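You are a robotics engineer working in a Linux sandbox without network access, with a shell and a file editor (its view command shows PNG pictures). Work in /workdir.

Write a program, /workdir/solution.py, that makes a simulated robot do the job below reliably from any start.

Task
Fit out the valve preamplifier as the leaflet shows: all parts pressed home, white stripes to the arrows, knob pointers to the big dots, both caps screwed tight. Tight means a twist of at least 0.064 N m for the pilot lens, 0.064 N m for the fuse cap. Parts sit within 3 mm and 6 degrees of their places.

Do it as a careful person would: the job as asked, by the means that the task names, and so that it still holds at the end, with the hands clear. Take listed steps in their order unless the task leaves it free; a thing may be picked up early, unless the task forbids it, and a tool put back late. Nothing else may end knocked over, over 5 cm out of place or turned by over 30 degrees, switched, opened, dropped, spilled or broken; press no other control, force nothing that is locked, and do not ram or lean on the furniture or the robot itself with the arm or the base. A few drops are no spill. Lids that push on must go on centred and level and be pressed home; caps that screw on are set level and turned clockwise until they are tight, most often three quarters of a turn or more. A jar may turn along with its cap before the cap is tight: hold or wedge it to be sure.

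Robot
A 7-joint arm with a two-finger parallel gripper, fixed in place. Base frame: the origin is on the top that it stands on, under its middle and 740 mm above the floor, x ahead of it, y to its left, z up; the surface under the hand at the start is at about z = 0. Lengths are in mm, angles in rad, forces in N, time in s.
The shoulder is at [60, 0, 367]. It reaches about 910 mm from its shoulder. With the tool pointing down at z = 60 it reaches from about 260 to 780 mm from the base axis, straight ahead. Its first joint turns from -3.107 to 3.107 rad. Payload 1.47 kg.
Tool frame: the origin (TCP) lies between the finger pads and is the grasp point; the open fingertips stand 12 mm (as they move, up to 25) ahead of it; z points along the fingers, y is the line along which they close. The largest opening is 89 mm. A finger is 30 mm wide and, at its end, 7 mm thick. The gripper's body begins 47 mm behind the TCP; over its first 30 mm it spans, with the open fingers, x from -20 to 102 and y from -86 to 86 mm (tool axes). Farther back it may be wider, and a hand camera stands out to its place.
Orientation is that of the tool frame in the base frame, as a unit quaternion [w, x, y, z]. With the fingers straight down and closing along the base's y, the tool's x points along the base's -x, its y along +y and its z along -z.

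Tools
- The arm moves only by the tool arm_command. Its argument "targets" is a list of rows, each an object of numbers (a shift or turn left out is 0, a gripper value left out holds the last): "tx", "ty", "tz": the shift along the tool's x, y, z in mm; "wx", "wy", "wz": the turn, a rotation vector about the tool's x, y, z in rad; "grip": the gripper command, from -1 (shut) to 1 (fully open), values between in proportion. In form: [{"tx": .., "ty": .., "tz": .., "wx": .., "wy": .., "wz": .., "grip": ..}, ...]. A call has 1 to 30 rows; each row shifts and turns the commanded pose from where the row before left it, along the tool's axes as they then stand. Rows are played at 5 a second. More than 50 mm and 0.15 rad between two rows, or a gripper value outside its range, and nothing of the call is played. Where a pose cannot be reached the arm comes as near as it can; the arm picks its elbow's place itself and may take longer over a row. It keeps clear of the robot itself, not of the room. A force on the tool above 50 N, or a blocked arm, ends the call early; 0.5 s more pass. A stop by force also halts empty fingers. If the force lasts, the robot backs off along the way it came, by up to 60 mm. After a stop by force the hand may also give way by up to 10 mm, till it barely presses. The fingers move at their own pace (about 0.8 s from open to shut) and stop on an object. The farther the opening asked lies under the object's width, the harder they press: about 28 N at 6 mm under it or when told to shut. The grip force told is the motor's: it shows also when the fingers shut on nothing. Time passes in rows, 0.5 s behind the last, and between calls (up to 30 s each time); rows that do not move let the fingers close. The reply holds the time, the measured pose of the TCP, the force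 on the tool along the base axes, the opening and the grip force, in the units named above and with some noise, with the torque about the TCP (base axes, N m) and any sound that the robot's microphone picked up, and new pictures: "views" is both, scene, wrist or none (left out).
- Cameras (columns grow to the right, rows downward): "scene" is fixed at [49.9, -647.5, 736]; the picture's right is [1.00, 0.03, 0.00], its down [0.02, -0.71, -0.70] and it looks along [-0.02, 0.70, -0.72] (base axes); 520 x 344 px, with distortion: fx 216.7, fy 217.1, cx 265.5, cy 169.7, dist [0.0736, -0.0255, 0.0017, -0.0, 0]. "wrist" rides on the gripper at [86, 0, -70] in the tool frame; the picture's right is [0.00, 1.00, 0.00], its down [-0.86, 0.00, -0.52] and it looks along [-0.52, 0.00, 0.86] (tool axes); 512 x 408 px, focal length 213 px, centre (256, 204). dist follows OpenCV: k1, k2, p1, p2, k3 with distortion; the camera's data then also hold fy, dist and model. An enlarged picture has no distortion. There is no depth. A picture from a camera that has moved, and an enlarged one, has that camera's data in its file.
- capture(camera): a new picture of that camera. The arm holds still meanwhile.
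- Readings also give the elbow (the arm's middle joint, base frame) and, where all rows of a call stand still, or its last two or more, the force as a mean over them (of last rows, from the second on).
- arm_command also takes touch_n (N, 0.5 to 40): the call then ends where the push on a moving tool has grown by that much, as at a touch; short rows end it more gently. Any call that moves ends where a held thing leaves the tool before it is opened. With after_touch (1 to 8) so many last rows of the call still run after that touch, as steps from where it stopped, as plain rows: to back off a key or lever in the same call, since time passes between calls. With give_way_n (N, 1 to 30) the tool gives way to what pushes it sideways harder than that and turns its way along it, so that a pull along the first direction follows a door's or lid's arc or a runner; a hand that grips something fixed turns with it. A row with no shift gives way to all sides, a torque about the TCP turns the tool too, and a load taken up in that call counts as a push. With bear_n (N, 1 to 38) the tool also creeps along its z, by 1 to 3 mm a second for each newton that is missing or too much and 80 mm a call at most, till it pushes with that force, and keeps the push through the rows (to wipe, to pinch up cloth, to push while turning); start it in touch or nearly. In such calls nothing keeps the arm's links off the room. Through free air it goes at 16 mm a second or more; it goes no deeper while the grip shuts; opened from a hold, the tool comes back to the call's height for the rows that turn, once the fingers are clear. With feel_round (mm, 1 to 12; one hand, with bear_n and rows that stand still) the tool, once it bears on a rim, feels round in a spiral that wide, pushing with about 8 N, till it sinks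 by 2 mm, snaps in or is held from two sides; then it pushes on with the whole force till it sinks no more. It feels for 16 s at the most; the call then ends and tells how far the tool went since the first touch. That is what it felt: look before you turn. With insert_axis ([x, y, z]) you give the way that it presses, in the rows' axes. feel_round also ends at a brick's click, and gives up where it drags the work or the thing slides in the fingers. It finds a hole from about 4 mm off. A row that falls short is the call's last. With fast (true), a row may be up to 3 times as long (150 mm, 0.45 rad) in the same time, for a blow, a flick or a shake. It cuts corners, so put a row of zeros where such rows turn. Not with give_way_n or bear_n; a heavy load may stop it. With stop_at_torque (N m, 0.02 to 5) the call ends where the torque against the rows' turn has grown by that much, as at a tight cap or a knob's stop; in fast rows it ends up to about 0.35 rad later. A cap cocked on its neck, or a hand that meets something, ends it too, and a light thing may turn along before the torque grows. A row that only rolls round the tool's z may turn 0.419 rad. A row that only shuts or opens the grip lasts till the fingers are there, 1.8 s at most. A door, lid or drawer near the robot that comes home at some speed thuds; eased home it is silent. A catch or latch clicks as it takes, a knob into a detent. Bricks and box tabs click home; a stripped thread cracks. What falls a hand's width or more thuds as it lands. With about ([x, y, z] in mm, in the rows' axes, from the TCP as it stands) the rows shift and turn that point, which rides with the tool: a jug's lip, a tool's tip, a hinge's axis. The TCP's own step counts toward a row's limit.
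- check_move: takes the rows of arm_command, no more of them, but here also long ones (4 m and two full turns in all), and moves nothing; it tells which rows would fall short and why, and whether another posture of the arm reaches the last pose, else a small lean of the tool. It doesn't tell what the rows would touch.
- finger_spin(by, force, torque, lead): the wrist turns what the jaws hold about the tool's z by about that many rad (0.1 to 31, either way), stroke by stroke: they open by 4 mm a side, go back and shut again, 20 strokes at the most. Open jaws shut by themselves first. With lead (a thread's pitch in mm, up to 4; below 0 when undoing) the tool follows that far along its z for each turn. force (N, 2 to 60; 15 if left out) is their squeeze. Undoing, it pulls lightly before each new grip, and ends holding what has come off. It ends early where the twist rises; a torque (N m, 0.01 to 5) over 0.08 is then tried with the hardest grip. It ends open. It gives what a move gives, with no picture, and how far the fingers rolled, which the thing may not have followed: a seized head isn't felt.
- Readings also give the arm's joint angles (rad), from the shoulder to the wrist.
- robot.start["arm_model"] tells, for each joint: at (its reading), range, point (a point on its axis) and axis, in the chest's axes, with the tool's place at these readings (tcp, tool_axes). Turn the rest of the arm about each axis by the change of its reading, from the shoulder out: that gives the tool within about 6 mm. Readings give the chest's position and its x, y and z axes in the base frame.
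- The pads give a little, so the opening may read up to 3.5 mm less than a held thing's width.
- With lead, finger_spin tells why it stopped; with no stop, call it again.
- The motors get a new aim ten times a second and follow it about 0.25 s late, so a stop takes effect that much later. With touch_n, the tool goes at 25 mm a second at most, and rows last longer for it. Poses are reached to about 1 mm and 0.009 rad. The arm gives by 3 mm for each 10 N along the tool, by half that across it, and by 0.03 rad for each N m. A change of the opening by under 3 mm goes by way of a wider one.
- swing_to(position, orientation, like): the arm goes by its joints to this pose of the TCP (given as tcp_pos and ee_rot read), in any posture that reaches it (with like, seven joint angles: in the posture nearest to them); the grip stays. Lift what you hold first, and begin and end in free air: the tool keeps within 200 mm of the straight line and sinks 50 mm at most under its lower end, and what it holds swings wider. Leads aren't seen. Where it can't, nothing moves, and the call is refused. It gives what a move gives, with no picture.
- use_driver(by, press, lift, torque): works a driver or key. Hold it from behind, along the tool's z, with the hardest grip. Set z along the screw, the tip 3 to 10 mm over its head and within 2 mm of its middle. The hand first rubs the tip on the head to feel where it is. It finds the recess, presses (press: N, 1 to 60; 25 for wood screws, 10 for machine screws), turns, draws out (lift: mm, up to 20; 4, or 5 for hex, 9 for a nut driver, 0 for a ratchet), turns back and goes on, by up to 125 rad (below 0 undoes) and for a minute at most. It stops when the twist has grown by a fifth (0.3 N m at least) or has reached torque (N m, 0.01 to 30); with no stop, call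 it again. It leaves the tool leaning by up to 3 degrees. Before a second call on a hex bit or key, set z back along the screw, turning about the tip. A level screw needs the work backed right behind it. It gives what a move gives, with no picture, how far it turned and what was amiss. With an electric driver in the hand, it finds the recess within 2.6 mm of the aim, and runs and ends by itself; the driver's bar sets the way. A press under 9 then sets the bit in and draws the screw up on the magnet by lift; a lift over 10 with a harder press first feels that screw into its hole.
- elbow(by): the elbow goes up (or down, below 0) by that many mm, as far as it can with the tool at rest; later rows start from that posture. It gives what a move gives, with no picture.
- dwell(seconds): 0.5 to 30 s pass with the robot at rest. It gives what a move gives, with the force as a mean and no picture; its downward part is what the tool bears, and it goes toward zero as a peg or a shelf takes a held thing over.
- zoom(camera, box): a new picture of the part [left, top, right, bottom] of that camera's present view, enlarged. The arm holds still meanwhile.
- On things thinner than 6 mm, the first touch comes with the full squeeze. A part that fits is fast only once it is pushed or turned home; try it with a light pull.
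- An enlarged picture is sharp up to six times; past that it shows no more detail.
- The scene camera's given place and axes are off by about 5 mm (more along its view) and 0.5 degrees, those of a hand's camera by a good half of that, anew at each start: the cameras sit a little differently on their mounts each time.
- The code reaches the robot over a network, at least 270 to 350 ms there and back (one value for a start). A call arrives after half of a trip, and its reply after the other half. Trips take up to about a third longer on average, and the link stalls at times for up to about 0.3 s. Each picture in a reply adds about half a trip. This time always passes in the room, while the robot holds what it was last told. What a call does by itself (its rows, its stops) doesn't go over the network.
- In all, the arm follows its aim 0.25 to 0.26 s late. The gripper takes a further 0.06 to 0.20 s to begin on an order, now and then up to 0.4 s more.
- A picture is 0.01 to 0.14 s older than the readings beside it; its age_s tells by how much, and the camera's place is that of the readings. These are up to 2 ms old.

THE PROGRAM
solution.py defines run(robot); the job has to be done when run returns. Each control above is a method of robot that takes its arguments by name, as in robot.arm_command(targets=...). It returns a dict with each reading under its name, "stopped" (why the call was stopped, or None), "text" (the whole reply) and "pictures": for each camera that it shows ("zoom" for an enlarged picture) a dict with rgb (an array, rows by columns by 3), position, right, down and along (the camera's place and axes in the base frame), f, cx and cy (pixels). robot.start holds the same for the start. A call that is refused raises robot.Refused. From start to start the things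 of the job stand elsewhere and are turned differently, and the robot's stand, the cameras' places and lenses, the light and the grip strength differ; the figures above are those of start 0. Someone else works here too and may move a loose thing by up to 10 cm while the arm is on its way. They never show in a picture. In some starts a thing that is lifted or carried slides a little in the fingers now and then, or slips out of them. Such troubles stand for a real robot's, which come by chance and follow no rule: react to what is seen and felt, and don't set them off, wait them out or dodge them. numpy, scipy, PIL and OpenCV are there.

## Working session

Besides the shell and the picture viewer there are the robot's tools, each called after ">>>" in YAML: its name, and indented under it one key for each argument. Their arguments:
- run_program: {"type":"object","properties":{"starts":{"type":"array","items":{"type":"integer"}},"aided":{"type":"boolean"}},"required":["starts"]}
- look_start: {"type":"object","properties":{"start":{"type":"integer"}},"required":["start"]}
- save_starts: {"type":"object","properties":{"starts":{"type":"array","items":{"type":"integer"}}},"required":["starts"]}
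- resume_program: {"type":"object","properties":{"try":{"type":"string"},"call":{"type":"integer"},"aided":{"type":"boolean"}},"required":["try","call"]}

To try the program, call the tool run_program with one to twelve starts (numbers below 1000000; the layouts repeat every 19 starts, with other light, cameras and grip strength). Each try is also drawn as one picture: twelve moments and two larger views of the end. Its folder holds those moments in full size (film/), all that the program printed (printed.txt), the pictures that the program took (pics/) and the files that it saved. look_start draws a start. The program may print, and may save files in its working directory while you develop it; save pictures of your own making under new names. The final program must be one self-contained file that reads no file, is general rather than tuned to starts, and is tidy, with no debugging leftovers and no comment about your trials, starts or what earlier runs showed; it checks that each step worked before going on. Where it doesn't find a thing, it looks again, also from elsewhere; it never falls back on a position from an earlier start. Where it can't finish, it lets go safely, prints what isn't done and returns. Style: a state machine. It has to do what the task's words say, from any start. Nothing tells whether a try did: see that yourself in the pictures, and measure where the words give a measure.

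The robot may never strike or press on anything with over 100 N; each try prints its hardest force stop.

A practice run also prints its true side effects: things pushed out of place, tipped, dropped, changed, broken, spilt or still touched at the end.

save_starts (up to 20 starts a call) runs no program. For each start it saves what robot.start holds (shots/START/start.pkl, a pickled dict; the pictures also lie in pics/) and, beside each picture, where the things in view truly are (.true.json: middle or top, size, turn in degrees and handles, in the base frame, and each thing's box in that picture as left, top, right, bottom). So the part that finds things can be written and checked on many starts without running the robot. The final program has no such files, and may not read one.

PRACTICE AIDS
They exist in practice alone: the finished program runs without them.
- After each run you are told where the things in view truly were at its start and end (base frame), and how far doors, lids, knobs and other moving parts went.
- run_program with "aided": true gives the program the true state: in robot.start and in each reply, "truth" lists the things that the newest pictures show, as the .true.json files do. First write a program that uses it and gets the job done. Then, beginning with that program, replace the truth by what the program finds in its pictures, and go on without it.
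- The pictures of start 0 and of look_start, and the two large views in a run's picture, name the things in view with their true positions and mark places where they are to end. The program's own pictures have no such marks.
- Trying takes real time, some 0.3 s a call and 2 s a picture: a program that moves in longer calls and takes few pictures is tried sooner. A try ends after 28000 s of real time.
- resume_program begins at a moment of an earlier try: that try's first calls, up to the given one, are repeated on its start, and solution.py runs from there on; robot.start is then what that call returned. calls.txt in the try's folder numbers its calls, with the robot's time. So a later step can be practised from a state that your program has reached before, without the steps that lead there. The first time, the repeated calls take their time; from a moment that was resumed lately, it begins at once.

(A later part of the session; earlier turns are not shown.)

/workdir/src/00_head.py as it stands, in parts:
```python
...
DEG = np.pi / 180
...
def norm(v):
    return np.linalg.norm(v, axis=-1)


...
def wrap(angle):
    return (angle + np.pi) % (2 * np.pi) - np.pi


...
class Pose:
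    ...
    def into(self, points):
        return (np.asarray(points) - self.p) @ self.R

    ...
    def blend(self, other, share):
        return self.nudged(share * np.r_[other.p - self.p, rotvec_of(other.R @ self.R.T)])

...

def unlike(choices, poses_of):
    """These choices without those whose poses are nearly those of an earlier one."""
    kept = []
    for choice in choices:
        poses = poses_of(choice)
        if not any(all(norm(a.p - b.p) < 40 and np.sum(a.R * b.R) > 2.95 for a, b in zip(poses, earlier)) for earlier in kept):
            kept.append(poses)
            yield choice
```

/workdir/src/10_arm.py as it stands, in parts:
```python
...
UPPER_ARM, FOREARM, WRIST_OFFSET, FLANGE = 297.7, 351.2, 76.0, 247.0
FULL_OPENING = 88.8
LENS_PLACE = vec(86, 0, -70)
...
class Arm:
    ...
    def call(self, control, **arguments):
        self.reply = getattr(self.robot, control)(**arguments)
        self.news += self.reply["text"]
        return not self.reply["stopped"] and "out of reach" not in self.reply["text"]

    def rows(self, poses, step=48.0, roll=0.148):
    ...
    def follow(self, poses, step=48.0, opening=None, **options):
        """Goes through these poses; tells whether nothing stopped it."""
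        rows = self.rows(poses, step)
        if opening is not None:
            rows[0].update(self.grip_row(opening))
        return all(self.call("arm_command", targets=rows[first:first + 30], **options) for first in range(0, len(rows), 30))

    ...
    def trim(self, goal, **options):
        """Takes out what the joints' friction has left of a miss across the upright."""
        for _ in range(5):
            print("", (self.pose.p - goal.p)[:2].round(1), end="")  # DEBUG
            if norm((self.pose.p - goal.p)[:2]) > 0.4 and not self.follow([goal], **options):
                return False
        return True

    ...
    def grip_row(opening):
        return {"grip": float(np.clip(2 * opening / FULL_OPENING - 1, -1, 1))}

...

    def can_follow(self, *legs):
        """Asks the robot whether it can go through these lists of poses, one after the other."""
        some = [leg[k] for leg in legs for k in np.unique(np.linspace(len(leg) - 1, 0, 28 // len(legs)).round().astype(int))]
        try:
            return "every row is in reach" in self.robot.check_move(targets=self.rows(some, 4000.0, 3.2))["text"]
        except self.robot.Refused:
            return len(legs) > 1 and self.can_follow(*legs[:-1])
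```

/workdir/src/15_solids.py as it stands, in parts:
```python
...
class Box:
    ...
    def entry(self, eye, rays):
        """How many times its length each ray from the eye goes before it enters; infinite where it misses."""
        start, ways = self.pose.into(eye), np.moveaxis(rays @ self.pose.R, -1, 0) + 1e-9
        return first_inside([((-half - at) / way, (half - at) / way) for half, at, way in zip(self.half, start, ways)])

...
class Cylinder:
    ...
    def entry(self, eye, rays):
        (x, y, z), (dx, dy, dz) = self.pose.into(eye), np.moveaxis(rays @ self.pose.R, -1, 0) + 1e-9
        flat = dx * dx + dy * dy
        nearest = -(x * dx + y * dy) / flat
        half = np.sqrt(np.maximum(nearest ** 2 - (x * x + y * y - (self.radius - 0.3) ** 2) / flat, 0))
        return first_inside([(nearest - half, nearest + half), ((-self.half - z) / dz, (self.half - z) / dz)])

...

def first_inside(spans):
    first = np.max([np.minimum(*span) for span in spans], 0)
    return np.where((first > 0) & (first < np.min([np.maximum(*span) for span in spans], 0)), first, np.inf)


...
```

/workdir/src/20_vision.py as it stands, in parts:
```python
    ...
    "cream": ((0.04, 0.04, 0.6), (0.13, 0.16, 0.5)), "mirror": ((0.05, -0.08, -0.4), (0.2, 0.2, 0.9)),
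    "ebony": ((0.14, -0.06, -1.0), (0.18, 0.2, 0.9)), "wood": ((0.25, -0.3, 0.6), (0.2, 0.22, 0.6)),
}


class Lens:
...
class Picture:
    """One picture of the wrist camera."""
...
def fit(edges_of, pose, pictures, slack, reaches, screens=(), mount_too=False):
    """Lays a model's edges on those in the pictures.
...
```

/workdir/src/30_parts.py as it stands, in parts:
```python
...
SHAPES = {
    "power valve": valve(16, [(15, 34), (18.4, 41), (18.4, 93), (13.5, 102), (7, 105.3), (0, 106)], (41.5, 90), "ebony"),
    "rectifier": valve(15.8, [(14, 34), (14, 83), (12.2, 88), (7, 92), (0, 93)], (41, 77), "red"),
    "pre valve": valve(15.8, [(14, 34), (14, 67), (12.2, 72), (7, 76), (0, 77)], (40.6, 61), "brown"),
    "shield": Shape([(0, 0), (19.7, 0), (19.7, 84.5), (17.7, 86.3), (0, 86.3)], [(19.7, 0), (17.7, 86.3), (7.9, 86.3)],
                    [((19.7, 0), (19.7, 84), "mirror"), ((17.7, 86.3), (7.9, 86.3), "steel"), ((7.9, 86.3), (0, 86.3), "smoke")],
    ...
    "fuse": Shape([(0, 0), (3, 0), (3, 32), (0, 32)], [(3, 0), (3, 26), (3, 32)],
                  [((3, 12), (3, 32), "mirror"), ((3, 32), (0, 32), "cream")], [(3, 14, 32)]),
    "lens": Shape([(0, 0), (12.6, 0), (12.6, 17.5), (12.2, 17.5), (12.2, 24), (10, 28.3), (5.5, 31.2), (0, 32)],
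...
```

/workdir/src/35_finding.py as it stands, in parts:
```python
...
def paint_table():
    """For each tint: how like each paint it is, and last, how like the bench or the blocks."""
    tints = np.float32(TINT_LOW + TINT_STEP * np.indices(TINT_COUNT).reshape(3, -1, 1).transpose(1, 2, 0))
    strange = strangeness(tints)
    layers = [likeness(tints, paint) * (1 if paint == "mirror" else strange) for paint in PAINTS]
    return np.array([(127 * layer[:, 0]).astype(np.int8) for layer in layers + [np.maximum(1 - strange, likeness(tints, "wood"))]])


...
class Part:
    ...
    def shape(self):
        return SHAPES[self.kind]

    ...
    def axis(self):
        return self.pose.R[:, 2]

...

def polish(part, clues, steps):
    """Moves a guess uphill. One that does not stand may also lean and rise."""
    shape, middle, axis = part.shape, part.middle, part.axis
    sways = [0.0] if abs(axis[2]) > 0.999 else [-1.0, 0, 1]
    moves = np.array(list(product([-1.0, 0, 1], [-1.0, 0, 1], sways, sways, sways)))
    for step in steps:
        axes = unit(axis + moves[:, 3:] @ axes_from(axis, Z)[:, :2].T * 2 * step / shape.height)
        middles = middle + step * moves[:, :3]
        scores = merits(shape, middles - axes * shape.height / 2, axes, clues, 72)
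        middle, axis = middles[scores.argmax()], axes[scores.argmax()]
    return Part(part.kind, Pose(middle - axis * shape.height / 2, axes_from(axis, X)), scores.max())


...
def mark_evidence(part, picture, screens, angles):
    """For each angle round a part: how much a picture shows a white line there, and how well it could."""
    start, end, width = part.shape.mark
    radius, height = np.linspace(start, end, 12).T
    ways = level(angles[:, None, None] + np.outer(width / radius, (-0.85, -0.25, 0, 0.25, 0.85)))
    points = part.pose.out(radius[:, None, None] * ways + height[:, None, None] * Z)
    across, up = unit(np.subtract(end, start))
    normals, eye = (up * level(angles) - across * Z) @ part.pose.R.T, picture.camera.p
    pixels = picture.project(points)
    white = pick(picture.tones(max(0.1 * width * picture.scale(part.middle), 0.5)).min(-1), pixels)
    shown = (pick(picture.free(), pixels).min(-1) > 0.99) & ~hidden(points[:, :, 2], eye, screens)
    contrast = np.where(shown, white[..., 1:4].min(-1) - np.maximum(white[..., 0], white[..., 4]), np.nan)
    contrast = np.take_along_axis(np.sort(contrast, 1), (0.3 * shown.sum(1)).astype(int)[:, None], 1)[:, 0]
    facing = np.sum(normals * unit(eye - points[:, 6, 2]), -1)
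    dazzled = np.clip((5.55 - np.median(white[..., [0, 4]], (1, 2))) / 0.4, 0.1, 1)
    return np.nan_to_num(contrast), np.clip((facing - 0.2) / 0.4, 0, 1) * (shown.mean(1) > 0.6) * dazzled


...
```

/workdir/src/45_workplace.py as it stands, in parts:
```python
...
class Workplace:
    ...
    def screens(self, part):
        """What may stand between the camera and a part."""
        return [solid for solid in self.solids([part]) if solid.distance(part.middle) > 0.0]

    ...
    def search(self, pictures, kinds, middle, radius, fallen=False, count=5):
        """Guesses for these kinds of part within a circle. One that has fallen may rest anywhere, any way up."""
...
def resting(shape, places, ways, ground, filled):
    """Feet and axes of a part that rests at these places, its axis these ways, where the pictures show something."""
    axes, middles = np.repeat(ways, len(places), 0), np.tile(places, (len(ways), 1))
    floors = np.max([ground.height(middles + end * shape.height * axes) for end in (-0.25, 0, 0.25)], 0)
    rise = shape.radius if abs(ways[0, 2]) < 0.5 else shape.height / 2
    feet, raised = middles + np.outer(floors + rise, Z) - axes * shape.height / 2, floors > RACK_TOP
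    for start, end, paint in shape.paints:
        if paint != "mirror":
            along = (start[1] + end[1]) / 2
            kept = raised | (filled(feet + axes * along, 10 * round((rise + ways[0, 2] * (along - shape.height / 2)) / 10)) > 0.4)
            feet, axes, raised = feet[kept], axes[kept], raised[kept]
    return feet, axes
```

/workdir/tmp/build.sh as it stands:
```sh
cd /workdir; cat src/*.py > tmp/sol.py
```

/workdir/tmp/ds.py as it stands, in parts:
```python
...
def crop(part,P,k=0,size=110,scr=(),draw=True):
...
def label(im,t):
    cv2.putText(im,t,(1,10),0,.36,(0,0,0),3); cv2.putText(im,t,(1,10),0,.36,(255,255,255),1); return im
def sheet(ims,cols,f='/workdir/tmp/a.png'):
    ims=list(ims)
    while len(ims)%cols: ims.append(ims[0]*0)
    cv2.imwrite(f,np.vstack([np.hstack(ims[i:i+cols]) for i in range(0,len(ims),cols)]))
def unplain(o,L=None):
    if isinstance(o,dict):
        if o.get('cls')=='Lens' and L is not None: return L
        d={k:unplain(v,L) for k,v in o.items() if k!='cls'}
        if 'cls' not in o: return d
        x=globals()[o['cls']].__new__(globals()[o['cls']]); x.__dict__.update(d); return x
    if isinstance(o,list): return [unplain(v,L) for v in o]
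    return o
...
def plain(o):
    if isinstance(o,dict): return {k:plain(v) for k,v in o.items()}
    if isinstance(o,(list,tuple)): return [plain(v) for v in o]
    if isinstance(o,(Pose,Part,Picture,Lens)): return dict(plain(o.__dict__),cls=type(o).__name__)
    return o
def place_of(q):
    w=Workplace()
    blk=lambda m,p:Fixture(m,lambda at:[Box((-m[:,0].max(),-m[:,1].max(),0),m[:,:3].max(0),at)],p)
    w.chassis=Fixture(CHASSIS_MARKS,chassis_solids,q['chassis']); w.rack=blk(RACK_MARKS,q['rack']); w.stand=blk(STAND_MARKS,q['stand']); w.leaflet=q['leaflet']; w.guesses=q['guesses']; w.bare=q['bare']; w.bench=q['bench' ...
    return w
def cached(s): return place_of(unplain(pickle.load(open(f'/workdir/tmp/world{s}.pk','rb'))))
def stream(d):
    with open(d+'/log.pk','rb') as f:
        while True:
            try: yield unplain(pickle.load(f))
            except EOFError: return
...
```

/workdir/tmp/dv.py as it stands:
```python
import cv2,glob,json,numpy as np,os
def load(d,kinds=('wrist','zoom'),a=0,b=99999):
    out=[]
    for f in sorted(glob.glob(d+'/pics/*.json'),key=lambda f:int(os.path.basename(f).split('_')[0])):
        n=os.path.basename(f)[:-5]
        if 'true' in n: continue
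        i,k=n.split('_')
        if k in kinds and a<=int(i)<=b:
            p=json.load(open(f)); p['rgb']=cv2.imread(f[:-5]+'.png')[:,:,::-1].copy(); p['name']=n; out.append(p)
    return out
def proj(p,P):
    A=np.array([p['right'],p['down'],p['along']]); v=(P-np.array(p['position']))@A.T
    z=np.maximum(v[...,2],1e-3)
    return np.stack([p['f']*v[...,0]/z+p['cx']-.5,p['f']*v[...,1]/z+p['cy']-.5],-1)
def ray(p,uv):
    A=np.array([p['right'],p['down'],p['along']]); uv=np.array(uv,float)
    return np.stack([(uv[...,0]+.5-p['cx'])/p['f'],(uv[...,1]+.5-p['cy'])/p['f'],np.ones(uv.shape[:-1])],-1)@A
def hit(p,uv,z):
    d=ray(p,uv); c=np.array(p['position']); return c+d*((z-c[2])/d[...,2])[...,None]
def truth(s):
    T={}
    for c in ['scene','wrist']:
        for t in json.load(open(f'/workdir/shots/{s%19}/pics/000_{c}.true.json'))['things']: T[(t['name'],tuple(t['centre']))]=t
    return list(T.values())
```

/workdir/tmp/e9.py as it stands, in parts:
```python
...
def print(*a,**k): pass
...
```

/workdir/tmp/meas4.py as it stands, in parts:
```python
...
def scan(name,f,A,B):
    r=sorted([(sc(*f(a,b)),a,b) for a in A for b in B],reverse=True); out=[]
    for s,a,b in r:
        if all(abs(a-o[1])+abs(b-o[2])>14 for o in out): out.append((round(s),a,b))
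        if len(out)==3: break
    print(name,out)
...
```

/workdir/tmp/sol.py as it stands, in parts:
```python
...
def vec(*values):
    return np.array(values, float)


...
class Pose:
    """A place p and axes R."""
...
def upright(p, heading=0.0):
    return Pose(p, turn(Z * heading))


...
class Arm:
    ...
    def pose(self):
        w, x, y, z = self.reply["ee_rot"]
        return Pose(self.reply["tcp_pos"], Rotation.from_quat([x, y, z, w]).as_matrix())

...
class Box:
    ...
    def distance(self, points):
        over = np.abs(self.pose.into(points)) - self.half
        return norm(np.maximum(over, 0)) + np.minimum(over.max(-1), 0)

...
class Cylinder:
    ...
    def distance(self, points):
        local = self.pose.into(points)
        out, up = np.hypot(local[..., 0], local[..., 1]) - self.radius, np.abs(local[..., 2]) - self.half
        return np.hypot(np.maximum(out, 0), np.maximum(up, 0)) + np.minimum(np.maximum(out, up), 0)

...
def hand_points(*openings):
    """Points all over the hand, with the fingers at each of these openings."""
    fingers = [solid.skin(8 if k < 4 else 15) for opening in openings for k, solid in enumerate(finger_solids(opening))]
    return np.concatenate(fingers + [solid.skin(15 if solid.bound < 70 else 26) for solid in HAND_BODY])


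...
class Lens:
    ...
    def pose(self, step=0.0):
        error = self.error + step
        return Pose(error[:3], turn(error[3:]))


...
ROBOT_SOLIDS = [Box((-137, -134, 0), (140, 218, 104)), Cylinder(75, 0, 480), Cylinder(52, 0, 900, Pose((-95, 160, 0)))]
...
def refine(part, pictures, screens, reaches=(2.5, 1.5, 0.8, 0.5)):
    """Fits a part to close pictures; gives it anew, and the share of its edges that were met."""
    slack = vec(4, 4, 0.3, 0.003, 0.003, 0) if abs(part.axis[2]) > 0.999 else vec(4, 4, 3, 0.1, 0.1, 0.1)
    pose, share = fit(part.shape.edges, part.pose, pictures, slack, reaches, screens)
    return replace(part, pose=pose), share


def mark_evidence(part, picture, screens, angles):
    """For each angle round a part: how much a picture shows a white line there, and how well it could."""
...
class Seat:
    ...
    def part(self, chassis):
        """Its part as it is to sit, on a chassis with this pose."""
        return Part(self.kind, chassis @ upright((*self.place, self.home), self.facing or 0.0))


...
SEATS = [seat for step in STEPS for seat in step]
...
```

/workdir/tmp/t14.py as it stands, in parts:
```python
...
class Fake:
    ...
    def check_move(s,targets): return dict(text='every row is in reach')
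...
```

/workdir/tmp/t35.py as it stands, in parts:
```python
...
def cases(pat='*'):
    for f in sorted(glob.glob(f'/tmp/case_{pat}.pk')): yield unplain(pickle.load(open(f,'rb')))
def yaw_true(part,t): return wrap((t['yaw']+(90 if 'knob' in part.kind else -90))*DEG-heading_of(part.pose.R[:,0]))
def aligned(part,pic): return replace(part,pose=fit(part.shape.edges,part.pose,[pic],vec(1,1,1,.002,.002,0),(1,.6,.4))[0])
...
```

```bash
cd /workdir; export OMP_NUM_THREADS=1 OPENBLAS_NUM_THREADS=1; cat > tmp/t40.py <<'E'
from ds import *
import re
out=pickle.load(open('runs/022_start3/scan.pk','rb')); plate=Box((-134,-129,80),(137,215,100))
seen=set()
for side,op,w,roll,tilt,z,edge,away,R,ds,t in out:
    m=re.match(r'would fall short: row ([\d, ]+)',t)
    if not m: print(side,op,roll,tilt,z,t[:60]) if 'every' not in t else print(side,op,roll,tilt,z,'free'); continue
    k=int(m.group(1).split(',')[0])-1; d=ds[k]+2.5; T=Pose(edge+away*d,R)
    P=hand_points(round(w)); D=plate.distance(T.out(P)); why=re.findall(r'row \d+: ([^;]*)',t)[0]
    print(side,op,roll,tilt,z,'d',d,'dist %.0f'%D.min(),P[D.argmin()].round(),'' if 'body' in why else why,re.findall(r'short by ([\d.]+)',t)[0])
E
python3 tmp/t40.py | awk '{printf "%s | ", $0; if (NR%2==0) print ""}'
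```

```text
y 88 90 0 25 d 87.5 dist -5 [ -7.  92. -70.]  3.0 | y 88 90 0 70 d 62.5 dist 0 [-14.  62. -27.]  4.0 | 
y 88 90 0 100 d 57.5 dist -1 [-8. 58.  4.]  5.0 | y 88 90 0 130 free | 
y 88 90 30 25 d 42.5 dist -2 [-12.  76. -40.]  4.0 | y 88 90 30 70 d 52.5 dist -0 [-8. 58.  4.]  4.0 | 
y 88 90 30 100 free | y 88 90 30 130 free | 
y 88 135 0 25 d 62.5 dist -5 [ -7.  92. -70.]  6.0 | y 88 135 0 70 d 52.5 dist -2 [-14.  62. -27.]  3.0 | 
y 88 135 0 100 d 47.5 dist -0 [-16.  52.   4.]  3.0 | y 88 135 0 130 free | 
y 88 135 30 25 d 32.5 dist -2 [-12.  76. -40.]  3.0 | y 88 135 30 70 d 47.5 dist 0 [-16.  52.  12.]  4.0 | 
y 88 135 30 100 d 27.5 dist 2 [16. 52. 12.]  4.0 | y 88 135 30 130 free | 
y 88 180 0 25 d 22.5 dist -4 [-26.  50. -68.]  6.0 | y 88 180 0 70 d 12.5 dist -4 [-16.  52. -19.]  7.0 | 
y 88 180 0 100 d 17.5 dist 1 [-16.  52.   4.]  4.0 | y 88 180 0 130 free | 
y 88 180 30 25 free | y 88 180 30 70 d 17.5 dist 5 [-16.  44.  -3.]  3.0 | 
y 88 180 30 100 d 17.5 dist -2 [-16.  44.  12.]  5.0 | y 88 180 30 130 free | 
y 88 270 0 25 d 87.5 dist -5 [ -7. -92. -70.]  3.0 | y 88 270 0 70 d 62.5 dist 0 [-14. -62. -27.]  4.0 | 
y 88 270 0 100 d 57.5 dist -1 [ -8. -58.   4.]  5.0 | y 88 270 0 130 free | 
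y 88 270 30 25 d 42.5 dist -2 [  0. -76. -40.]  4.0 | y 88 270 30 70 d 52.5 dist -0 [ -8. -58.   4.]  4.0 | 
y 88 270 30 100 free | y 88 270 30 130 free | 
y 30 90 0 25 d 62.5 dist -0 [ -7.  63. -67.]  8.0 | y 30 90 0 70 d 47.5 dist 0 [-12.  47. -27.]  7.0 | 
y 30 90 0 100 d 27.5 dist -2 [-8. 29.  2.]  6.0 | y 30 90 0 130 d 17.5 dist 5 [-16.  22.  25.]  5.0 | 
y 30 90 30 25 d 32.5 dist -4 [ -7.  63. -36.]  6.0 | y 30 90 30 70 d 32.5 dist 5 [-8. 29.  9.]  4.0 | 
y 30 90 30 100 d 32.5 dist -0 [-8. 29. 17.]  5.0 | y 30 90 30 130 free | 
y 30 135 0 25 d 47.5 dist -6 [-26.  50. -68.]  7.0 | y 30 135 0 70 d 37.5 dist -3 [-12.  47. -27.]  4.0 | 
y 30 135 0 100 d 22.5 dist -4 [-16.  22.   9.]  8.0 | y 30 135 0 130 d 12.5 dist 5 [-16.  15.  25.]  5.0 | 
y 30 135 30 25 d 22.5 dist -2 [-26.  50. -44.]  5.0 | y 30 135 30 70 d 32.5 dist 6 [-16.  22.   9.]  3.0 | 
y 30 135 30 100 d 32.5 dist -3 [-16.  22.  25.]  8.0 | y 30 135 30 130 d 2.5 dist 3 [  0. -15.  25.]  6.0 | 
y 30 180 0 25 d 22.5 dist -4 [-26.  50. -68.]  7.0 | y 30 180 0 70 d 17.5 dist 2 [-16. -22. -14.]  3.0 | 
y 30 180 0 100 d 17.5 dist 2 [-16. -22.   1.]  4.0 | y 30 180 0 130 d 12.5 dist 5 [-16. -22.  25.]  5.0 | 
y 30 180 30 25 free | y 30 180 30 70 d 17.5 dist 4 [-16.  22.   1.]  4.0 | 
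y 30 180 30 100 d 22.5 dist -4 [-16. -15.  25.]  7.0 | y 30 180 30 130 d 2.5 dist 4 [16. 22. 25.]  6.0 | 
y 30 270 0 25 d 62.5 dist -0 [ -7. -63. -67.]  8.0 | y 30 270 0 70 d 47.5 dist 0 [-12. -47. -27.]  7.0 | 
y 30 270 0 100 d 27.5 dist -2 [ -8. -29.   2.]  8.0 | y 30 270 0 130 d 17.5 dist 5 [-16. -22.  25.]  5.0 | 
y 30 270 30 25 d 32.5 dist -4 [ -7. -63. -36.]  6.0 | y 30 270 30 70 d 32.5 dist 5 [ -8. -29.   9.]  4.0 | 
y 30 270 30 100 d 32.5 dist -0 [ -8. -29.  17.]  5.0 | y 30 270 30 130 free | 
x 88 90 0 25 d 82.5 dist -6 [ -7.  92. -69.]  8.0 | x 88 90 0 70 d 62.5 dist 0 [-14.  62. -26.]  5.0 | 
x 88 90 0 100 d 57.5 dist -0 [-8. 58.  5.]  5.0 | x 88 90 0 130 d 17.5 dist 17 [-16.  44.  13.] joint 4, 7 at its end (1 is at the shoulder) 6.0 | 
x 88 90 30 25 d 42.5 dist -3 [-12.  76. -39.]  4.0 | x 88 90 30 70 d 52.5 dist 0 [-8. 58.  5.]  4.0 | 
x 88 90 30 100 free | x 88 90 30 130 free | 
x 88 135 0 25 d 62.5 dist -6 [ -7.  92. -69.]  7.0 | x 88 135 0 70 d 52.5 dist -1 [-14.  62. -26.]  4.0 | 
x 88 135 0 100 d 47.5 dist 0 [-16.  51.   5.]  4.0 | x 88 135 0 130 d 17.5 dist 17 [-16.  44.  13.]  4.0 | 
x 88 135 30 25 d 32.5 dist -2 [-12.  76. -39.]  5.0 | x 88 135 30 70 d 47.5 dist 0 [-16.  51.  13.]  5.0 | 
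x 88 135 30 100 d 27.5 dist 2 [16. 51. 13.]  7.0 | x 88 135 30 130 free | 
x 88 180 0 25 d 22.5 dist -4 [-26. -36. -68.]  8.0 | x 88 180 0 70 d 17.5 dist 2 [-16. -44. -26.]  4.0 | 
x 88 180 0 100 d 17.5 dist 2 [-16. -44.   5.]  3.0 | x 88 180 0 130 d 7.5 dist 17 [-16. -44.  13.]  4.0 | 
x 88 180 30 25 free | x 88 180 30 70 d 17.5 dist 5 [-16.  44.  -3.]  5.0 | 
x 88 180 30 100 d 17.5 dist -3 [-16.  44.  13.]  7.0 | x 88 180 30 130 free | 
x 88 270 0 25 d 82.5 dist -6 [ -7. -92. -69.]  8.0 | x 88 270 0 70 d 57.5 dist -4 [-14. -62. -26.]  7.0 | 
x 88 270 0 100 d 57.5 dist -0 [ -8. -58.   5.]  4.0 | x 88 270 0 130 free | 
x 88 270 30 25 d 42.5 dist -3 [  0. -76. -39.]  3.0 | x 88 270 30 70 d 52.5 dist 0 [ -8. -58.   5.]  4.0 | 
x 88 270 30 100 free | x 88 270 30 130 free | 
x 30 90 0 25 d 62.5 dist 0 [ -7.  62. -67.]  7.0 | x 30 90 0 70 d 47.5 dist 1 [-12.  46. -27.]  5.0 | 
x 30 90 0 100 d 27.5 dist -1 [-8. 28.  2.]  6.0 | x 30 90 0 130 d 17.5 dist 5 [-16.  22.  25.] joint 4, 7 at its end (1 is at the shoulder) 7.0 | 
x 30 90 30 25 d 32.5 dist -4 [ -7.  62. -36.]  6.0 | x 30 90 30 70 d 32.5 dist 5 [-8. 28.  9.]  4.0 | 
x 30 90 30 100 d 32.5 dist -0 [-8. 28. 17.]  5.0 | x 30 90 30 130 free | 
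x 30 135 0 25 d 47.5 dist -6 [-26.  50. -68.]  6.0 | x 30 135 0 70 d 37.5 dist -3 [-12.  46. -27.]  6.0 | 
x 30 135 0 100 d 22.5 dist -4 [-16.  22.   9.]  7.0 | x 30 135 0 130 d 22.5 dist 5 [-16.  22.  25.]  5.0 | 
x 30 135 30 25 d 22.5 dist -2 [-26.  50. -44.]  5.0 | x 30 135 30 70 d 27.5 dist 4 [-16.  22.   1.]  8.0 | 
x 30 135 30 100 d 32.5 dist -3 [-16.  22.  25.]  8.0 | x 30 135 30 130 d 7.5 dist 5 [ -8. -22.  25.]  4.0 | 
x 30 180 0 25 d 22.5 dist -4 [-26. -36. -68.]  4.0 | x 30 180 0 70 d 12.5 dist -4 [-16. -22. -14.]  6.0 | 
x 30 180 0 100 d 12.5 dist -4 [-16. -22.   9.]  5.0 | x 30 180 0 130 d 12.5 dist 5 [-16. -22.  25.]  3.0 | 
x 30 180 30 25 free | x 30 180 30 70 d 12.5 dist 2 [-16. -22.  -6.]  6.0 | 
x 30 180 30 100 d 22.5 dist -4 [-16. -22.  25.]  4.0 | x 30 180 30 130 d 2.5 dist 4 [ 16. -22.  25.]  5.0 | 
x 30 270 0 25 d 67.5 dist 5 [ -7. -62. -67.]  4.0 | x 30 270 0 70 d 47.5 dist 1 [-12. -46. -27.]  4.0 | 
x 30 270 0 100 d 32.5 dist 4 [ -8. -28.   2.]  3.0 | x 30 270 0 130 free | 
x 30 270 30 25 d 32.5 dist -4 [ -7. -62. -36.]  7.0 | x 30 270 30 70 d 32.5 dist 5 [ -8. -28.   9.]  6.0 | 
x 30 270 30 100 d 32.5 dist -0 [ -8. -28.  17.]  6.0 | x 30 270 30 130 free | 
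```

```bash
cd /workdir; export OMP_NUM_THREADS=1 OPENBLAS_NUM_THREADS=1; cat > tmp/t41.py <<'E'
from ds import *
ims=[]; cases=[]
for d in sorted(glob.glob('runs/021_start*')):
    for e in stream(d):
        if e[0]=='hover' and e[1].kind=='fuse':
            cases.append((d,e[1],e[2]))
            ims+=[label(crop(e[1],[p],size=220,draw=False),d[-2:]) for p in e[2][:3]]
pickle.dump(plain(cases),open('/tmp/fusecases.pk','wb'))
sheet(ims,6)
for s in range(19,38):
    w=cached(s); plate=ROBOT_SOLIDS[0]
    D=sorted((round(float(plate.distance(x.part(w.chassis.pose).pose.p*vec(1,1,0)+Z*50)+3)),x.name) for x in SEATS)
    if D[0][0]<90: print(s%19,D[:4])
E
python3 tmp/t41.py
```

```text
1 [(80, 'fuse'), (80, 'fuse cap'), (117, 'level knob'), (150, 'output transformer')]
2 [(47, 'fuse'), (47, 'fuse cap'), (77, 'level knob'), (119, 'output transformer')]
4 [(80, 'fuse'), (80, 'fuse cap'), (117, 'level knob'), (150, 'output transformer')]
6 [(10, 'gain knob'), (13, 'bulb'), (13, 'pilot lens'), (41, 'bass knob')]
7 [(82, 'fuse'), (82, 'fuse cap'), (90, 'level knob'), (124, 'treble knob')]
9 [(63, 'fuse'), (63, 'fuse cap'), (107, 'output transformer'), (117, 'level knob')]
11 [(47, 'fuse'), (47, 'fuse cap'), (50, 'level knob'), (78, 'treble knob')]
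12 [(71, 'bass knob'), (71, 'fuse'), (71, 'fuse cap'), (71, 'level knob')]
13 [(71, 'fuse'), (71, 'fuse cap'), (82, 'level knob'), (120, 'treble knob')]
14 [(80, 'fuse'), (80, 'fuse cap'), (117, 'level knob'), (150, 'output transformer')]
17 [(66, 'bulb'), (66, 'pilot lens'), (78, 'gain knob'), (91, 'bass knob')]
```

View /workdir/tmp/a.png

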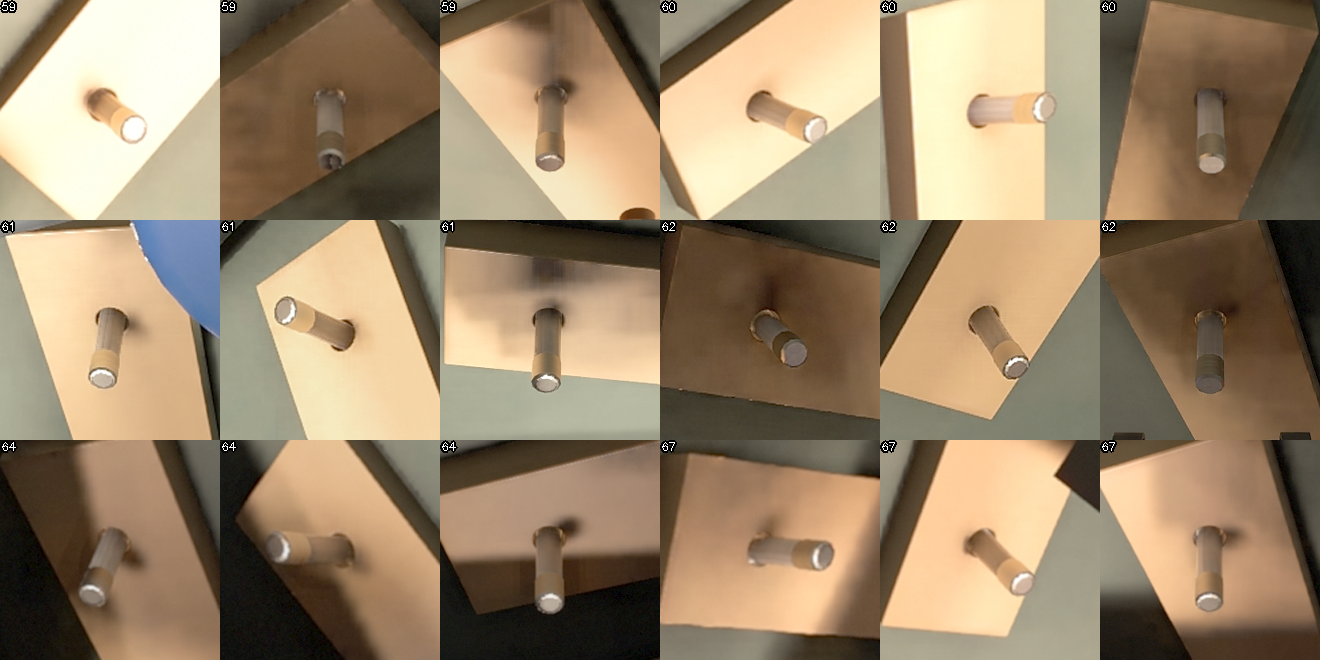

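```bash
cd /workdir; grep -h finger_spin runs/021_start6[0127]/texts.txt | sed 's/joints allow a turn about the tool.s z of: \[[^]]*\]//' | cut -d'|' -f2 | cut -c1-330 | head -12; grep -h " spin" runs/021_start6[04]/debug.txt | cut -c1-80; cat runs/021_start62/printed.txt | cut -c1-600; grep -oh "chassis [01]\.[0-9]* \[[^]]*\]" runs/021*/debug.txt | python3 -c "
import sys,re,numpy as np
A=np.array([[float(x) for x in re.findall(r'-?[\d.]+',l)] for l in sys.stdin]); d=np.hypot(A[:,1],A[:,2]); print(len(A),np.percentile(d,[50,80,90,95,99]).round(1),np.percentile(A[:,0],[1,5,20,50]))"; grep -h "seated:" runs/021*/debug.txt | sed 's/TRUE.*yaw/yaw/;s/TRUE.*//' | awk '{printf "%s |", $0; if (NR%3==0) print ""}' | tr -s ' ' | head -30
```

```text
 fingers rolled: 7.994 strokes: 4
 fingers rolled: 4.294 strokes: 4 stopped: the twist at the wrist rose to the torque asked for
 fingers rolled: 7.994 strokes: 4
 fingers rolled: 4.224 strokes: 4 stopped: the twist at the wrist rose to the torque asked for
 fingers rolled: 7.994 strokes: 4
 fingers rolled: 4.224 strokes: 4 stopped: the twist at the wrist rose to the torque asked for
 fingers rolled: 7.994 strokes: 4
 fingers rolled: 4.311 strokes: 4 stopped: the twist at the wrist rose to the torque asked for
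 fingers rolled: 7.994 strokes: 4
 fingers rolled: 4.189 strokes: 4 stopped: the twist at the wrist rose to the torque asked for
 fingers rolled: 7.994 strokes: 4
 fingers rolled: 4.224 strokes: 4 stopped: the twist at the wrist rose to the torque asked for
 spin [ 0.3  0.3 -2.2] s rolled: 7.994 strokes: 4
 spin [ 0.2  0.2 -2.6] s rolled: 4.294 strokes: 4 stopped: the twist at the wris
 spin [ 0.2 -0.3 -1.6] s rolled: 7.994 strokes: 4
 spin [ 0.6 -0.3 -3. ] s rolled: 4.224 strokes: 4 stopped: the twist at the wris
 spin [-0.1  0.3 -3.6] t press of base, trunk or arm so far: 38 N stops so far: 
 spin [ 0.   0.4 -4. ] t press of base, trunk or arm so far: 38 N stops so far: 
 spin [ 0.9 -0.1 -1.9] t press of base, trunk or arm so far: 38 N stops so far: 
 spin [ 0.5  0.  -3.4] t press of base, trunk or arm so far: 38 N stops so far: 
fitted 19 t 1664.0 cpu 300 MB 216
176 [0.4 0.6 0.9 1.2 3.2] [0.3375 0.4175 0.86   0.92  ]
 seated: share 0.86 [ 0.2 -0. 0.5] mark 0.0 0.00 yaw -0.5 | seated: share 0.78 [ 0. -0. 1.2] mark 0.0 0.00 yaw -0.5 | seated: share 0.88 [-0.1 -0.4 0.3] mark 0.9 0.63 yaw 1.0 |
 seated: share 0.81 [-0.1 -0.2 -0.5] mark 0.0 0.00 yaw -1.0 | seated: share 0.80 [ 0.2 -0.1 1.1] mark 0.0 0.00 yaw -0.0 | seated: share 0.96 [ 0.1 -0.1 0.3] mark 0.0 0.00 yaw -1.0 |
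 seated: share 0.87 [ 0. -0.1 0.6] mark 0.0 0.00 yaw 1.0 | seated: share 0.89 [-0.2 -0.2 0.5] mark 2.4 0.69 yaw 2.0 | seated: share 0.88 [-0.4 -0.2 -0.3] mark 0.0 0.00 |
 seated: share 0.83 [-0.5 -0.4 -0.8] mark 0.0 0.00 | seated: share 0.86 [-0.5 -0.4 -0.8] mark 0.0 0.00 | seated: share 0.87 [-0. 0. -0.6] mark 0.0 0.00 yaw 2.0 |
 seated: share 0.80 [-0.1 -0.1 -0.3] mark 0.0 0.00 yaw -0.0 | seated: share 0.77 [ 0. -0. 0.3] mark -7.8 0.77 yaw -5.0 | seated: share 0.76 [-0. 0.1 0.4] mark -5.4 0.90 yaw -5.0 |
 seated: share 0.96 [-0. -0. 0.4] mark 0.3 0.76 yaw 2.0 | seated: share 0.87 [ 0.1 -0.1 0.1] mark 0.7 0.75 yaw 2.0 | seated: share 0.83 [-0.2 -0.1 0.1] mark -1.3 0.77 yaw 2.0 |
 seated: share 0.84 [-0.1 -0.1 0.3] mark 0.0 0.00 | seated: share 0.70 [-0.1 0.2 0.1] mark 0.0 0.00 yaw -0.8 | seated: share 0.72 [-0.2 -0.1 -0.5] mark 0.0 0.00 yaw -0.8 |
 seated: share 0.73 [-0.1 0.1 1.4] mark 0.0 0.00 yaw 1.2 | seated: share 0.84 [ 0. -0.5 0.9] mark -0.9 0.63 yaw -0.8 | seated: share 0.88 [0.1 0.1 0.3] mark 0.0 0.00 yaw 0.2 |
 seated: share 0.92 [-0. -0. 0.] mark 152.2 0.04 yaw 0.2 | seated: share 0.82 [-0.4 -0.3 -0.7] mark 0.0 0.00 | seated: share 0.83 [-0.4 -0.3 -0.7] mark 0.0 0.00 |
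 seated: share 0.77 [-0.4 -0.2 -0.6] mark 0.0 0.00 | seated: share 0.95 [ 0.1 -0. -0.7] mark 0.0 0.00 yaw -2.8 | seated: share 0.82 [0.2 0.1 0.5] mark 0.0 0.00 yaw 0.2 |
 seated: share 0.83 [ 0.2 -0.4 -0.2] mark -2.1 0.46 yaw 78.2 | seated: share 0.88 [-0. -0.3 0.1] mark -4.6 0.50 yaw -0.8 | seated: share 0.90 [-0.2 -0.3 0.2] mark -0.9 0.62 yaw -0.8 |
 seated: share 0.88 [-0. -0. -0.2] mark -0.1 0.72 yaw -0.8 | seated: share 0.84 [-0.4 -0.3 0.3] mark -3.6 0.48 yaw 0.2 | seated: share 0.89 [-0.3 -0.4 0.2] mark 0.7 0.60 yaw 0.2 |
 seated: share 0.77 [0.3 0.2 0. ] mark 0.0 0.00 | seated: share 0.82 [0. 0.2 0.5] mark 0.0 0.00 | seated: share 0.81 [-0. 0.1 -2.1] mark 0.0 0.00 |
 seated: share 0.79 [-0.2 -0.1 0.2] mark 0.3 0.63 yaw 0.1 | seated: share 0.71 [-0.2 0.1 0.1] mark 2.4 0.43 yaw 3.1 | seated: share 0.73 [-0.1 -0.2 1.1] mark 0.0 0.00 yaw 0.1 |
 seated: share 0.88 [-0.2 0. 0.1] mark -0.2 0.60 yaw 0.1 | seated: share 0.90 [-0.1 -0. -0.1] mark 0.0 0.00 yaw -0.9 | seated: share 0.84 [ 0. -0. 0.1] mark 0.0 0.00 yaw 0.1 |
 seated: share 0.81 [ 0.3 0.1 -0.9] mark 0.0 0.00 | seated: share 0.82 [ 0.5 -0.1 -0.8] mark 0.0 0.00 | seated: share 0.85 [ 0.3 0.2 -0.6] mark 0.0 0.00 |
 seated: share 0.83 [-0. 0.2 -0.8] mark 0.0 0.00 yaw -1.9 | seated: share 0.84 [ 0.1 0.3 -0.7] mark 0.0 0.00 yaw -0.9 | seated: share 0.72 [-0.3 -0.1 -0.4] mark 2.1 0.65 yaw 0.1 |
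 seated: share 0.87 [ 0. 0.1 -0.5] mark -0.4 0.77 yaw -1.9 | seated: share 0.90 [-0.1 -0.1 -0.1] mark -2.4 0.77 yaw 1.1 | seated: share 0.81 [-0. -0. -0.2] mark -3.4 0.77 yaw 1.1 |
 seated: share 0.90 [0.1 0. 0.4] mark 0.0 0.00 | seated: share 0.89 [ 0.3 -0. 0.3] mark 0.0 0.00 | seated: share 0.78 [ 0.2 -0. -1.3] mark 0.0 0.00 |
 seated: share 0.69 [-0. 0.1 -2.6] mark 0.0 0.00 | seated: share 0.58 [ 0.3 0.5 -0. ] mark -3.6 0.66 yaw -1.0 | seated: share 0.62 [-0. 0.8 0.7] mark -2.5 0.64 yaw -1.0 |
 seated: share 0.71 [-0.1 0.2 -2.1] mark 0.0 0.00 yaw -0.0 | seated: share 0.67 [0.1 0.6 0.3] mark 0.0 0.00 yaw -0.0 | seated: share 0.76 [0.2 0.2 0.3] mark -0.0 0.00 yaw -0.0 |
 seated: share 0.86 [0.2 0.7 0.8] mark 0.1 0.57 yaw -0.0 | seated: share 0.94 [0. 0.8 0.7] mark 0.0 0.00 yaw -1.0 | seated: share 0.81 [-0.1 0.4 0.6] mark 0.0 0.00 yaw -2.0 |
 seated: share 0.85 [ 0.5 0.3 -0.5] mark 0.0 0.00 | seated: share 0.84 [ 0.6 0. -0.1] mark 0.0 0.00 | seated: share 0.84 [ 0.5 0.4 -0.3] mark 0.0 0.00 |
 seated: share 0.99 [0.2 0.5 0.8] mark 0.0 0.00 yaw -0.0 | seated: share 0.79 [ 0.3 0.5 -0.5] mark 0.2 0.63 yaw 1.0 | seated: share 0.88 [0.1 0.1 0.2] mark -0.6 0.77 yaw -1.0 |
 seated: share 0.87 [-0.5 0.4 0.4] mark 6.2 0.69 yaw 1.0 | seated: share 0.82 [-0.2 0.2 0.4] mark 1.0 0.56 yaw 1.0 | seated: share 0.86 [ 0.2 0.3 -0.1] mark -2.5 0.77 yaw -4.0 |
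 seated: share 0.87 [0.3 0.3 0.7] mark 5.0 0.77 yaw 3.0 | seated: share 0.75 [-0.1 0.3 0.5] mark 4.0 0.90 yaw 3.0 | seated: share 0.93 [0. 0. 0.7] mark 0.0 0.00 |
 seated: share 0.81 [ 0.2 -0. 0.3] mark 0.0 0.00 | seated: share 0.87 [-0.2 -0.3 -1.2] mark 0.0 0.00 | seated: share 0.97 [-0.1 -0. -2.6] mark 0.0 0.00 |
 seated: share 0.84 [ 0.2 -0.1 0.2] mark 0.0 0.00 yaw -0.0 | seated: share 0.84 [-0.4 -0.2 0.6] mark 0.6 0.75 yaw -0.0 | seated: share 0.82 [ 0.2 -0.1 1.2] mark -122.0 0.02 yaw -3.0 |
 seated: share 0.91 [-0.3 0.1 0.8] mark -0.8 0.59 yaw -1.0 | seated: share 0.91 [ 0.1 -0.2 0.6] mark 0.0 0.00 yaw -0.0 | seated: share 0.90 [-0.2 0.2 0.6] mark 0.0 0.00 yaw 1.0 |
 seated: share 0.86 [ 0.5 0.2 -0.9] mark 0.0 0.00 | seated: share 0.86 [ 0.4 0.2 -0.4] mark 0.0 0.00 | seated: share 0.89 [-0.5 -0.1 -0.3] mark 0.0 0.00 |
```

```bash
cd /workdir; cp -r src /workdir/tmp/src_021; python3 - <<'E'
def edit(f,*pairs):
    s=open('src/'+f).read()
    for a,b in pairs:
        assert s.count(a)==1,(f,a,s.count(a))
        s=s.replace(a,b)
    open('src/'+f,'w').write(s)
def between(f,a,b,new):
    s=open('src/'+f).read(); i=s.index(a); j=s.index(b,i) if b else len(s)
    open('src/'+f,'w').write(s[:i]+new+s[j:])

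between('00_head.py','def unlike(',None,'''def alike(a, b):
    return norm(a.p - b.p) < 40 and np.sum(a.R * b.R) > 2.95


def unlike(choices, poses_of):
    """These choices without those whose poses are nearly those of an earlier one."""
    kept = []
    for choice in choices:
        poses = poses_of(choice)
        if not any(all(map(alike, poses, earlier)) for earlier in kept):
            kept.append(poses)
            yield choice
''')
edit('10_arm.py',
 ('''        self.reply = getattr(self.robot, control)(**arguments)
        self.news += self.reply["text"]
        return not self.reply["stopped"] and "out of reach" not in self.reply["text"]
''','''        """Works one of the robot's controls; tells whether nothing hindered it."""
        self.reply = getattr(self.robot, control)(**arguments)
        self.news += self.reply["text"]
        return not self.hindrance

    @property
    def hindrance(self):
        return self.reply["stopped"] or next((words for words in ("out of reach", "leant on something") if words in self.reply["text"]), None)
'''),
 ('not self.follow([goal], **options)','not self.follow([self.pose.blend(goal, 0.7)], **options)'),
 ('''    def can_follow(self, *legs):
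        """Asks the robot whether it can go through these lists of poses, one after the other."""''','''    def can_follow(self, opening, *legs):
        """Asks the robot whether, with this opening, it can go through these lists of poses one after the other."""'''),
 ('''        try:
            return "every row is in reach" in self.robot.check_move(targets=self.rows(some, 4000.0, 3.2))["text"]
        except self.robot.Refused:
            return len(legs) > 1 and self.can_follow(*legs[:-1])''','''        rows = [{**row, **self.grip_row(opening)} for row in self.rows(some, 4000.0, 3.2)]
        try:
            return "every row is in reach" in self.robot.check_move(targets=rows)["text"]
        except self.robot.Refused:
            return len(legs) > 1 and self.can_follow(opening, *legs[:-1])'''),
 ("FULL_OPENING = 88.8","SHUT, FULL_OPENING = 1.0, 88.8"))
edit('15_solids.py',
 ("start, ways = self.pose.into(eye), np.moveaxis(rays @ self.pose.R, -1, 0) + 1e-9","start, ways = local_rays(self.pose, eye, rays)"),
 ("(x, y, z), (dx, dy, dz) = self.pose.into(eye), np.moveaxis(rays @ self.pose.R, -1, 0) + 1e-9","(x, y, z), (dx, dy, dz) = local_rays(self.pose, eye, rays)"),
 ("def first_inside(spans):",'''def local_rays(pose, eye, rays):
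    return np.moveaxis(pose.into(eye), -1, 0), np.moveaxis(rays @ pose.R, -1, 0) + 1e-9


def first_inside(spans):'''))
E
sh tmp/build.sh; cat > tmp/t42.py <<'E'
from t35 import *
def fm(part,pictures,screens,power):
    angles = np.arange(360) * DEG
    contrasts, weights = np.array([mark_evidence(aligned(part,picture), picture, screens, angles) for picture in pictures]).transpose(1, 0, 2)
    out=[]
    for pw in power:
        w=weights**pw
        score = np.sum(w * np.sqrt(np.clip(contrasts, 0, 1)), 0) / (w.sum(0) + 0.3)
        score = ndimage.uniform_filter1d(score, 3, mode="wrap")
        near = (score.argmax() + np.arange(-12, 13)) % 360
        out.append(np.angle(np.sum(np.maximum(score[near] - 0.4 * score.max(), 0) * np.exp(1j * angles[near]))))
        if pw==1: peak=score.argmax()
    each=ndimage.uniform_filter1d(weights*np.sqrt(np.clip(contrasts,0,1))/(weights+.3),3,axis=1,mode='wrap')
    near=(peak+np.arange(-16,17))%360; e=each[:,near]; m=e.max(1,keepdims=True)
    c=np.sum(np.maximum(e-.4*m,0)*np.exp(1j*angles[near]),1); c=c/(abs(c)+1e-9)
    out.append(np.angle(np.sum(c*m[:,0]**2)))
    return out
rows=[]
for c in cases():
    part=c['part']
    if not part.stands or not c['t']: continue
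    y=yaw_true(part,c['t']); pj=refine(part,c['pics'],[],(1,.5))[0]
    rows.append((part.kind,wrap(np.array([0]+fm(pj,c['pics'],[],(1,2))+fm(pj,c['pics'][:-1],[],(1,)))-y)/DEG))
for k in ('knob','valve','rect','transf'):
    A=np.array([r for n,r in rows if k in n]); print(k,len(A),'rms',np.sqrt(np.nanmean(A**2,0)),'max',np.nanmax(abs(A),0))
E
ls /tmp/case_* | wc -l; OMP_NUM_THREADS=1 python3 tmp/t42.py
```

```text
131
knob 34 rms [1.73 1.06 1.07 1.13 1.32 1.32] max [4.58 1.9  1.9  2.65 3.9  3.93]
valve 31 rms [0.96 0.89 0.86 0.91 1.02 1.04] max [1.9  2.05 1.97 2.05 2.05 2.05]
rect 9 rms [1.46 0.93 0.87 0.98 0.93 0.98] max [3.18 1.55 1.39 1.55 1.55 1.55]
transf 18 rms [ 1.65  1.35 24.76  1.34  1.36  1.36] max [  3.54   3.17 104.97   3.17   3.17   3.17]
```

```bash
cd /workdir; cat > tmp/ed.py <<'E'
def edit(f,*pairs):
    s=open('/workdir/src/'+f).read()
    for a,b in pairs:
        assert s.count(a)==1,(f,a,s.count(a))
        s=s.replace(a,b)
    open('/workdir/src/'+f,'w').write(s)
def between(f,a,b,new):
    s=open('/workdir/src/'+f).read(); i=s.index(a); j=s.index(b,i) if b else len(s)
    open('/workdir/src/'+f,'w').write(s[:i]+new+s[j:])
E
cd tmp; python3 - <<'E'
from ed import *
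edit('35_finding.py',
 ('''    start, end, width = part.shape.mark
''','''    part = replace(part, pose=fit(part.shape.edges, part.pose, [picture], vec(1, 1, 1, 0.002, 0.002, 0), (1, 0.6, 0.4), screens)[0])
    start, end, width = part.shape.mark
'''),
 ('''(1 if paint == "mirror" else strange)''','''(1 if paint in MIRRORS else strange)'''),
 ('''

def polish(''','''
    def turned(self, angle):
        return replace(self, pose=self.pose @ upright(0 * Z, angle))


def polish('''))
edit('20_vision.py',
 ('''"wood": ((0.25, -0.3, 0.6), (0.2, 0.22, 0.6)),
}''','''"wood": ((0.25, -0.3, 0.6), (0.2, 0.22, 0.6)),
    "glass": ((0.2, -0.15, -0.1), (0.3, 0.3, 1.0)),
}
MIRRORS = ("mirror", "glass")'''))
edit('30_parts.py',('''[((3, 12), (3, 32), "mirror"), ((3, 32), (0, 32), "cream")]''','''[((3, 12), (3, 32), "glass")]'''))
edit('45_workplace.py',('if paint != "mirror":','if paint not in MIRRORS:'))
E
cd ..; sh tmp/build.sh; cat > tmp/t43.py <<'E'
from ds import *
import json
from PIL import Image
def pics(d,L,lo,hi):
    out=[]
    for f in sorted(glob.glob(d+'/pics/*_zoom.json'),key=lambda f:int(f.split('/')[-1].split('_')[0])):
        n=int(f.split('/')[-1].split('_')[0])
        if lo<=n<=hi:
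            j=json.load(open(f)); j['rgb']=np.array(Image.open(f[:-4]+'png').convert('RGB')); out.append((n,Picture(j,L,88.8)))
    return out
if __name__=='__main__':
  for d,part,P in unplain(pickle.load(open('/tmp/fusecases.pk','rb'))):
    w=place_of(next(stream(d))[1]); w.fitted=SEATS[:16]; w.guesses=[]
    found=w.search(P[:2],list(SHAPES),part.middle,22,fallen=True,count=1); found.sort(key=lambda p:-p.merit)
    print(d,[(p.kind,(p.middle-part.middle).round(),p.axis.round(1),'%.2f %.2f'%(p.merit,refine(p,P[:2],w.screens(p))[1])) for p in found[:3]])
E
OMP_NUM_THREADS=1 python3 tmp/t43.py; cat runs/021_start65/pics/991_zoom.json 2>/dev/null | head -c 600; ls runs/021_start65/pics | wc -l; grep -n "2086\.\|2110\.\|2129\." runs/021_start65/texts.txt | cut -c1-60
```

```text
runs/021_start59 [('fuse', array([ 0., -0.,  0.]), array([0., 0., 1.]), '0.19 0.73'), ('fuse', array([-8., 16., -3.]), array([0.7, 0.7, 0.1]), '0.17 0.15'), ('shield', array([-18., -12.,  16.]), array([-0.6, -0.8, -0.1]), '0.14 0.22')]
runs/021_start60 [('fuse', array([-0., -1., -0.]), array([0., 0., 1.]), '0.28 0.79'), ('fuse', array([-0., -1., 12.]), array([ 0.,  0., -1.]), '0.20 0.52'), ('fuse', array([ 9., 12., -2.]), array([-1. ,  0.1,  0. ]), '0.18 0.30')]
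runs/021_start61 [('fuse', array([-0.,  0.,  0.]), array([0., 0., 1.]), '0.29 0.77'), ('fuse', array([ 16., -17.,  -4.]), array([ 0.1,  1. , -0.1]), '0.23 0.37'), ('fuse', array([-0.,  0., 12.]), array([ 0.,  0., -1.]), '0.19 0.46')]
runs/021_start62 [('fuse', array([ 0., -0.,  0.]), array([0., 0., 1.]), '0.26 0.74'), ('fuse', array([ 0., -0., 12.]), array([ 0.,  0., -1.]), '0.18 0.53'), ('fuse', array([-14.,  16.,  -2.]), array([-0.9,  0.4, -0.1]), '0.16 0.14')]
runs/021_start64 [('fuse', array([21., -5., -5.]), array([-0.3,  0.9, -0.1]), '0.26 0.38'), ('fuse', array([-1.,  0., -0.]), array([0., 0., 1.]), '0.21 0.67'), ('shield', array([ 13., -16.,  12.]), array([ 0., -1.,  0.]), '0.12 0.12')]
runs/021_start67 [('fuse', array([-0.,  0., -0.]), array([0., 0., 1.]), '0.29 0.67'), ('fuse', array([18.,  5., -1.]), array([ 0.3, -1. , -0.1]), '0.20 0.25'), ('fuse', array([-19.,  14.,  12.]), array([ 0.,  0., -1.]), '0.19 0.26')]
678
1201:1201 arm_command 2086.0 [410.4, 32.6, 185.2] [-0.8, 0.0
1218:1218 arm_command 2110.5 [336.3, -302.6, 216.5] [0.2, -0
1227:1227 swing_to 2129.3 [382.1, -202.1, 400.4] [0.4, 0.2, 
```

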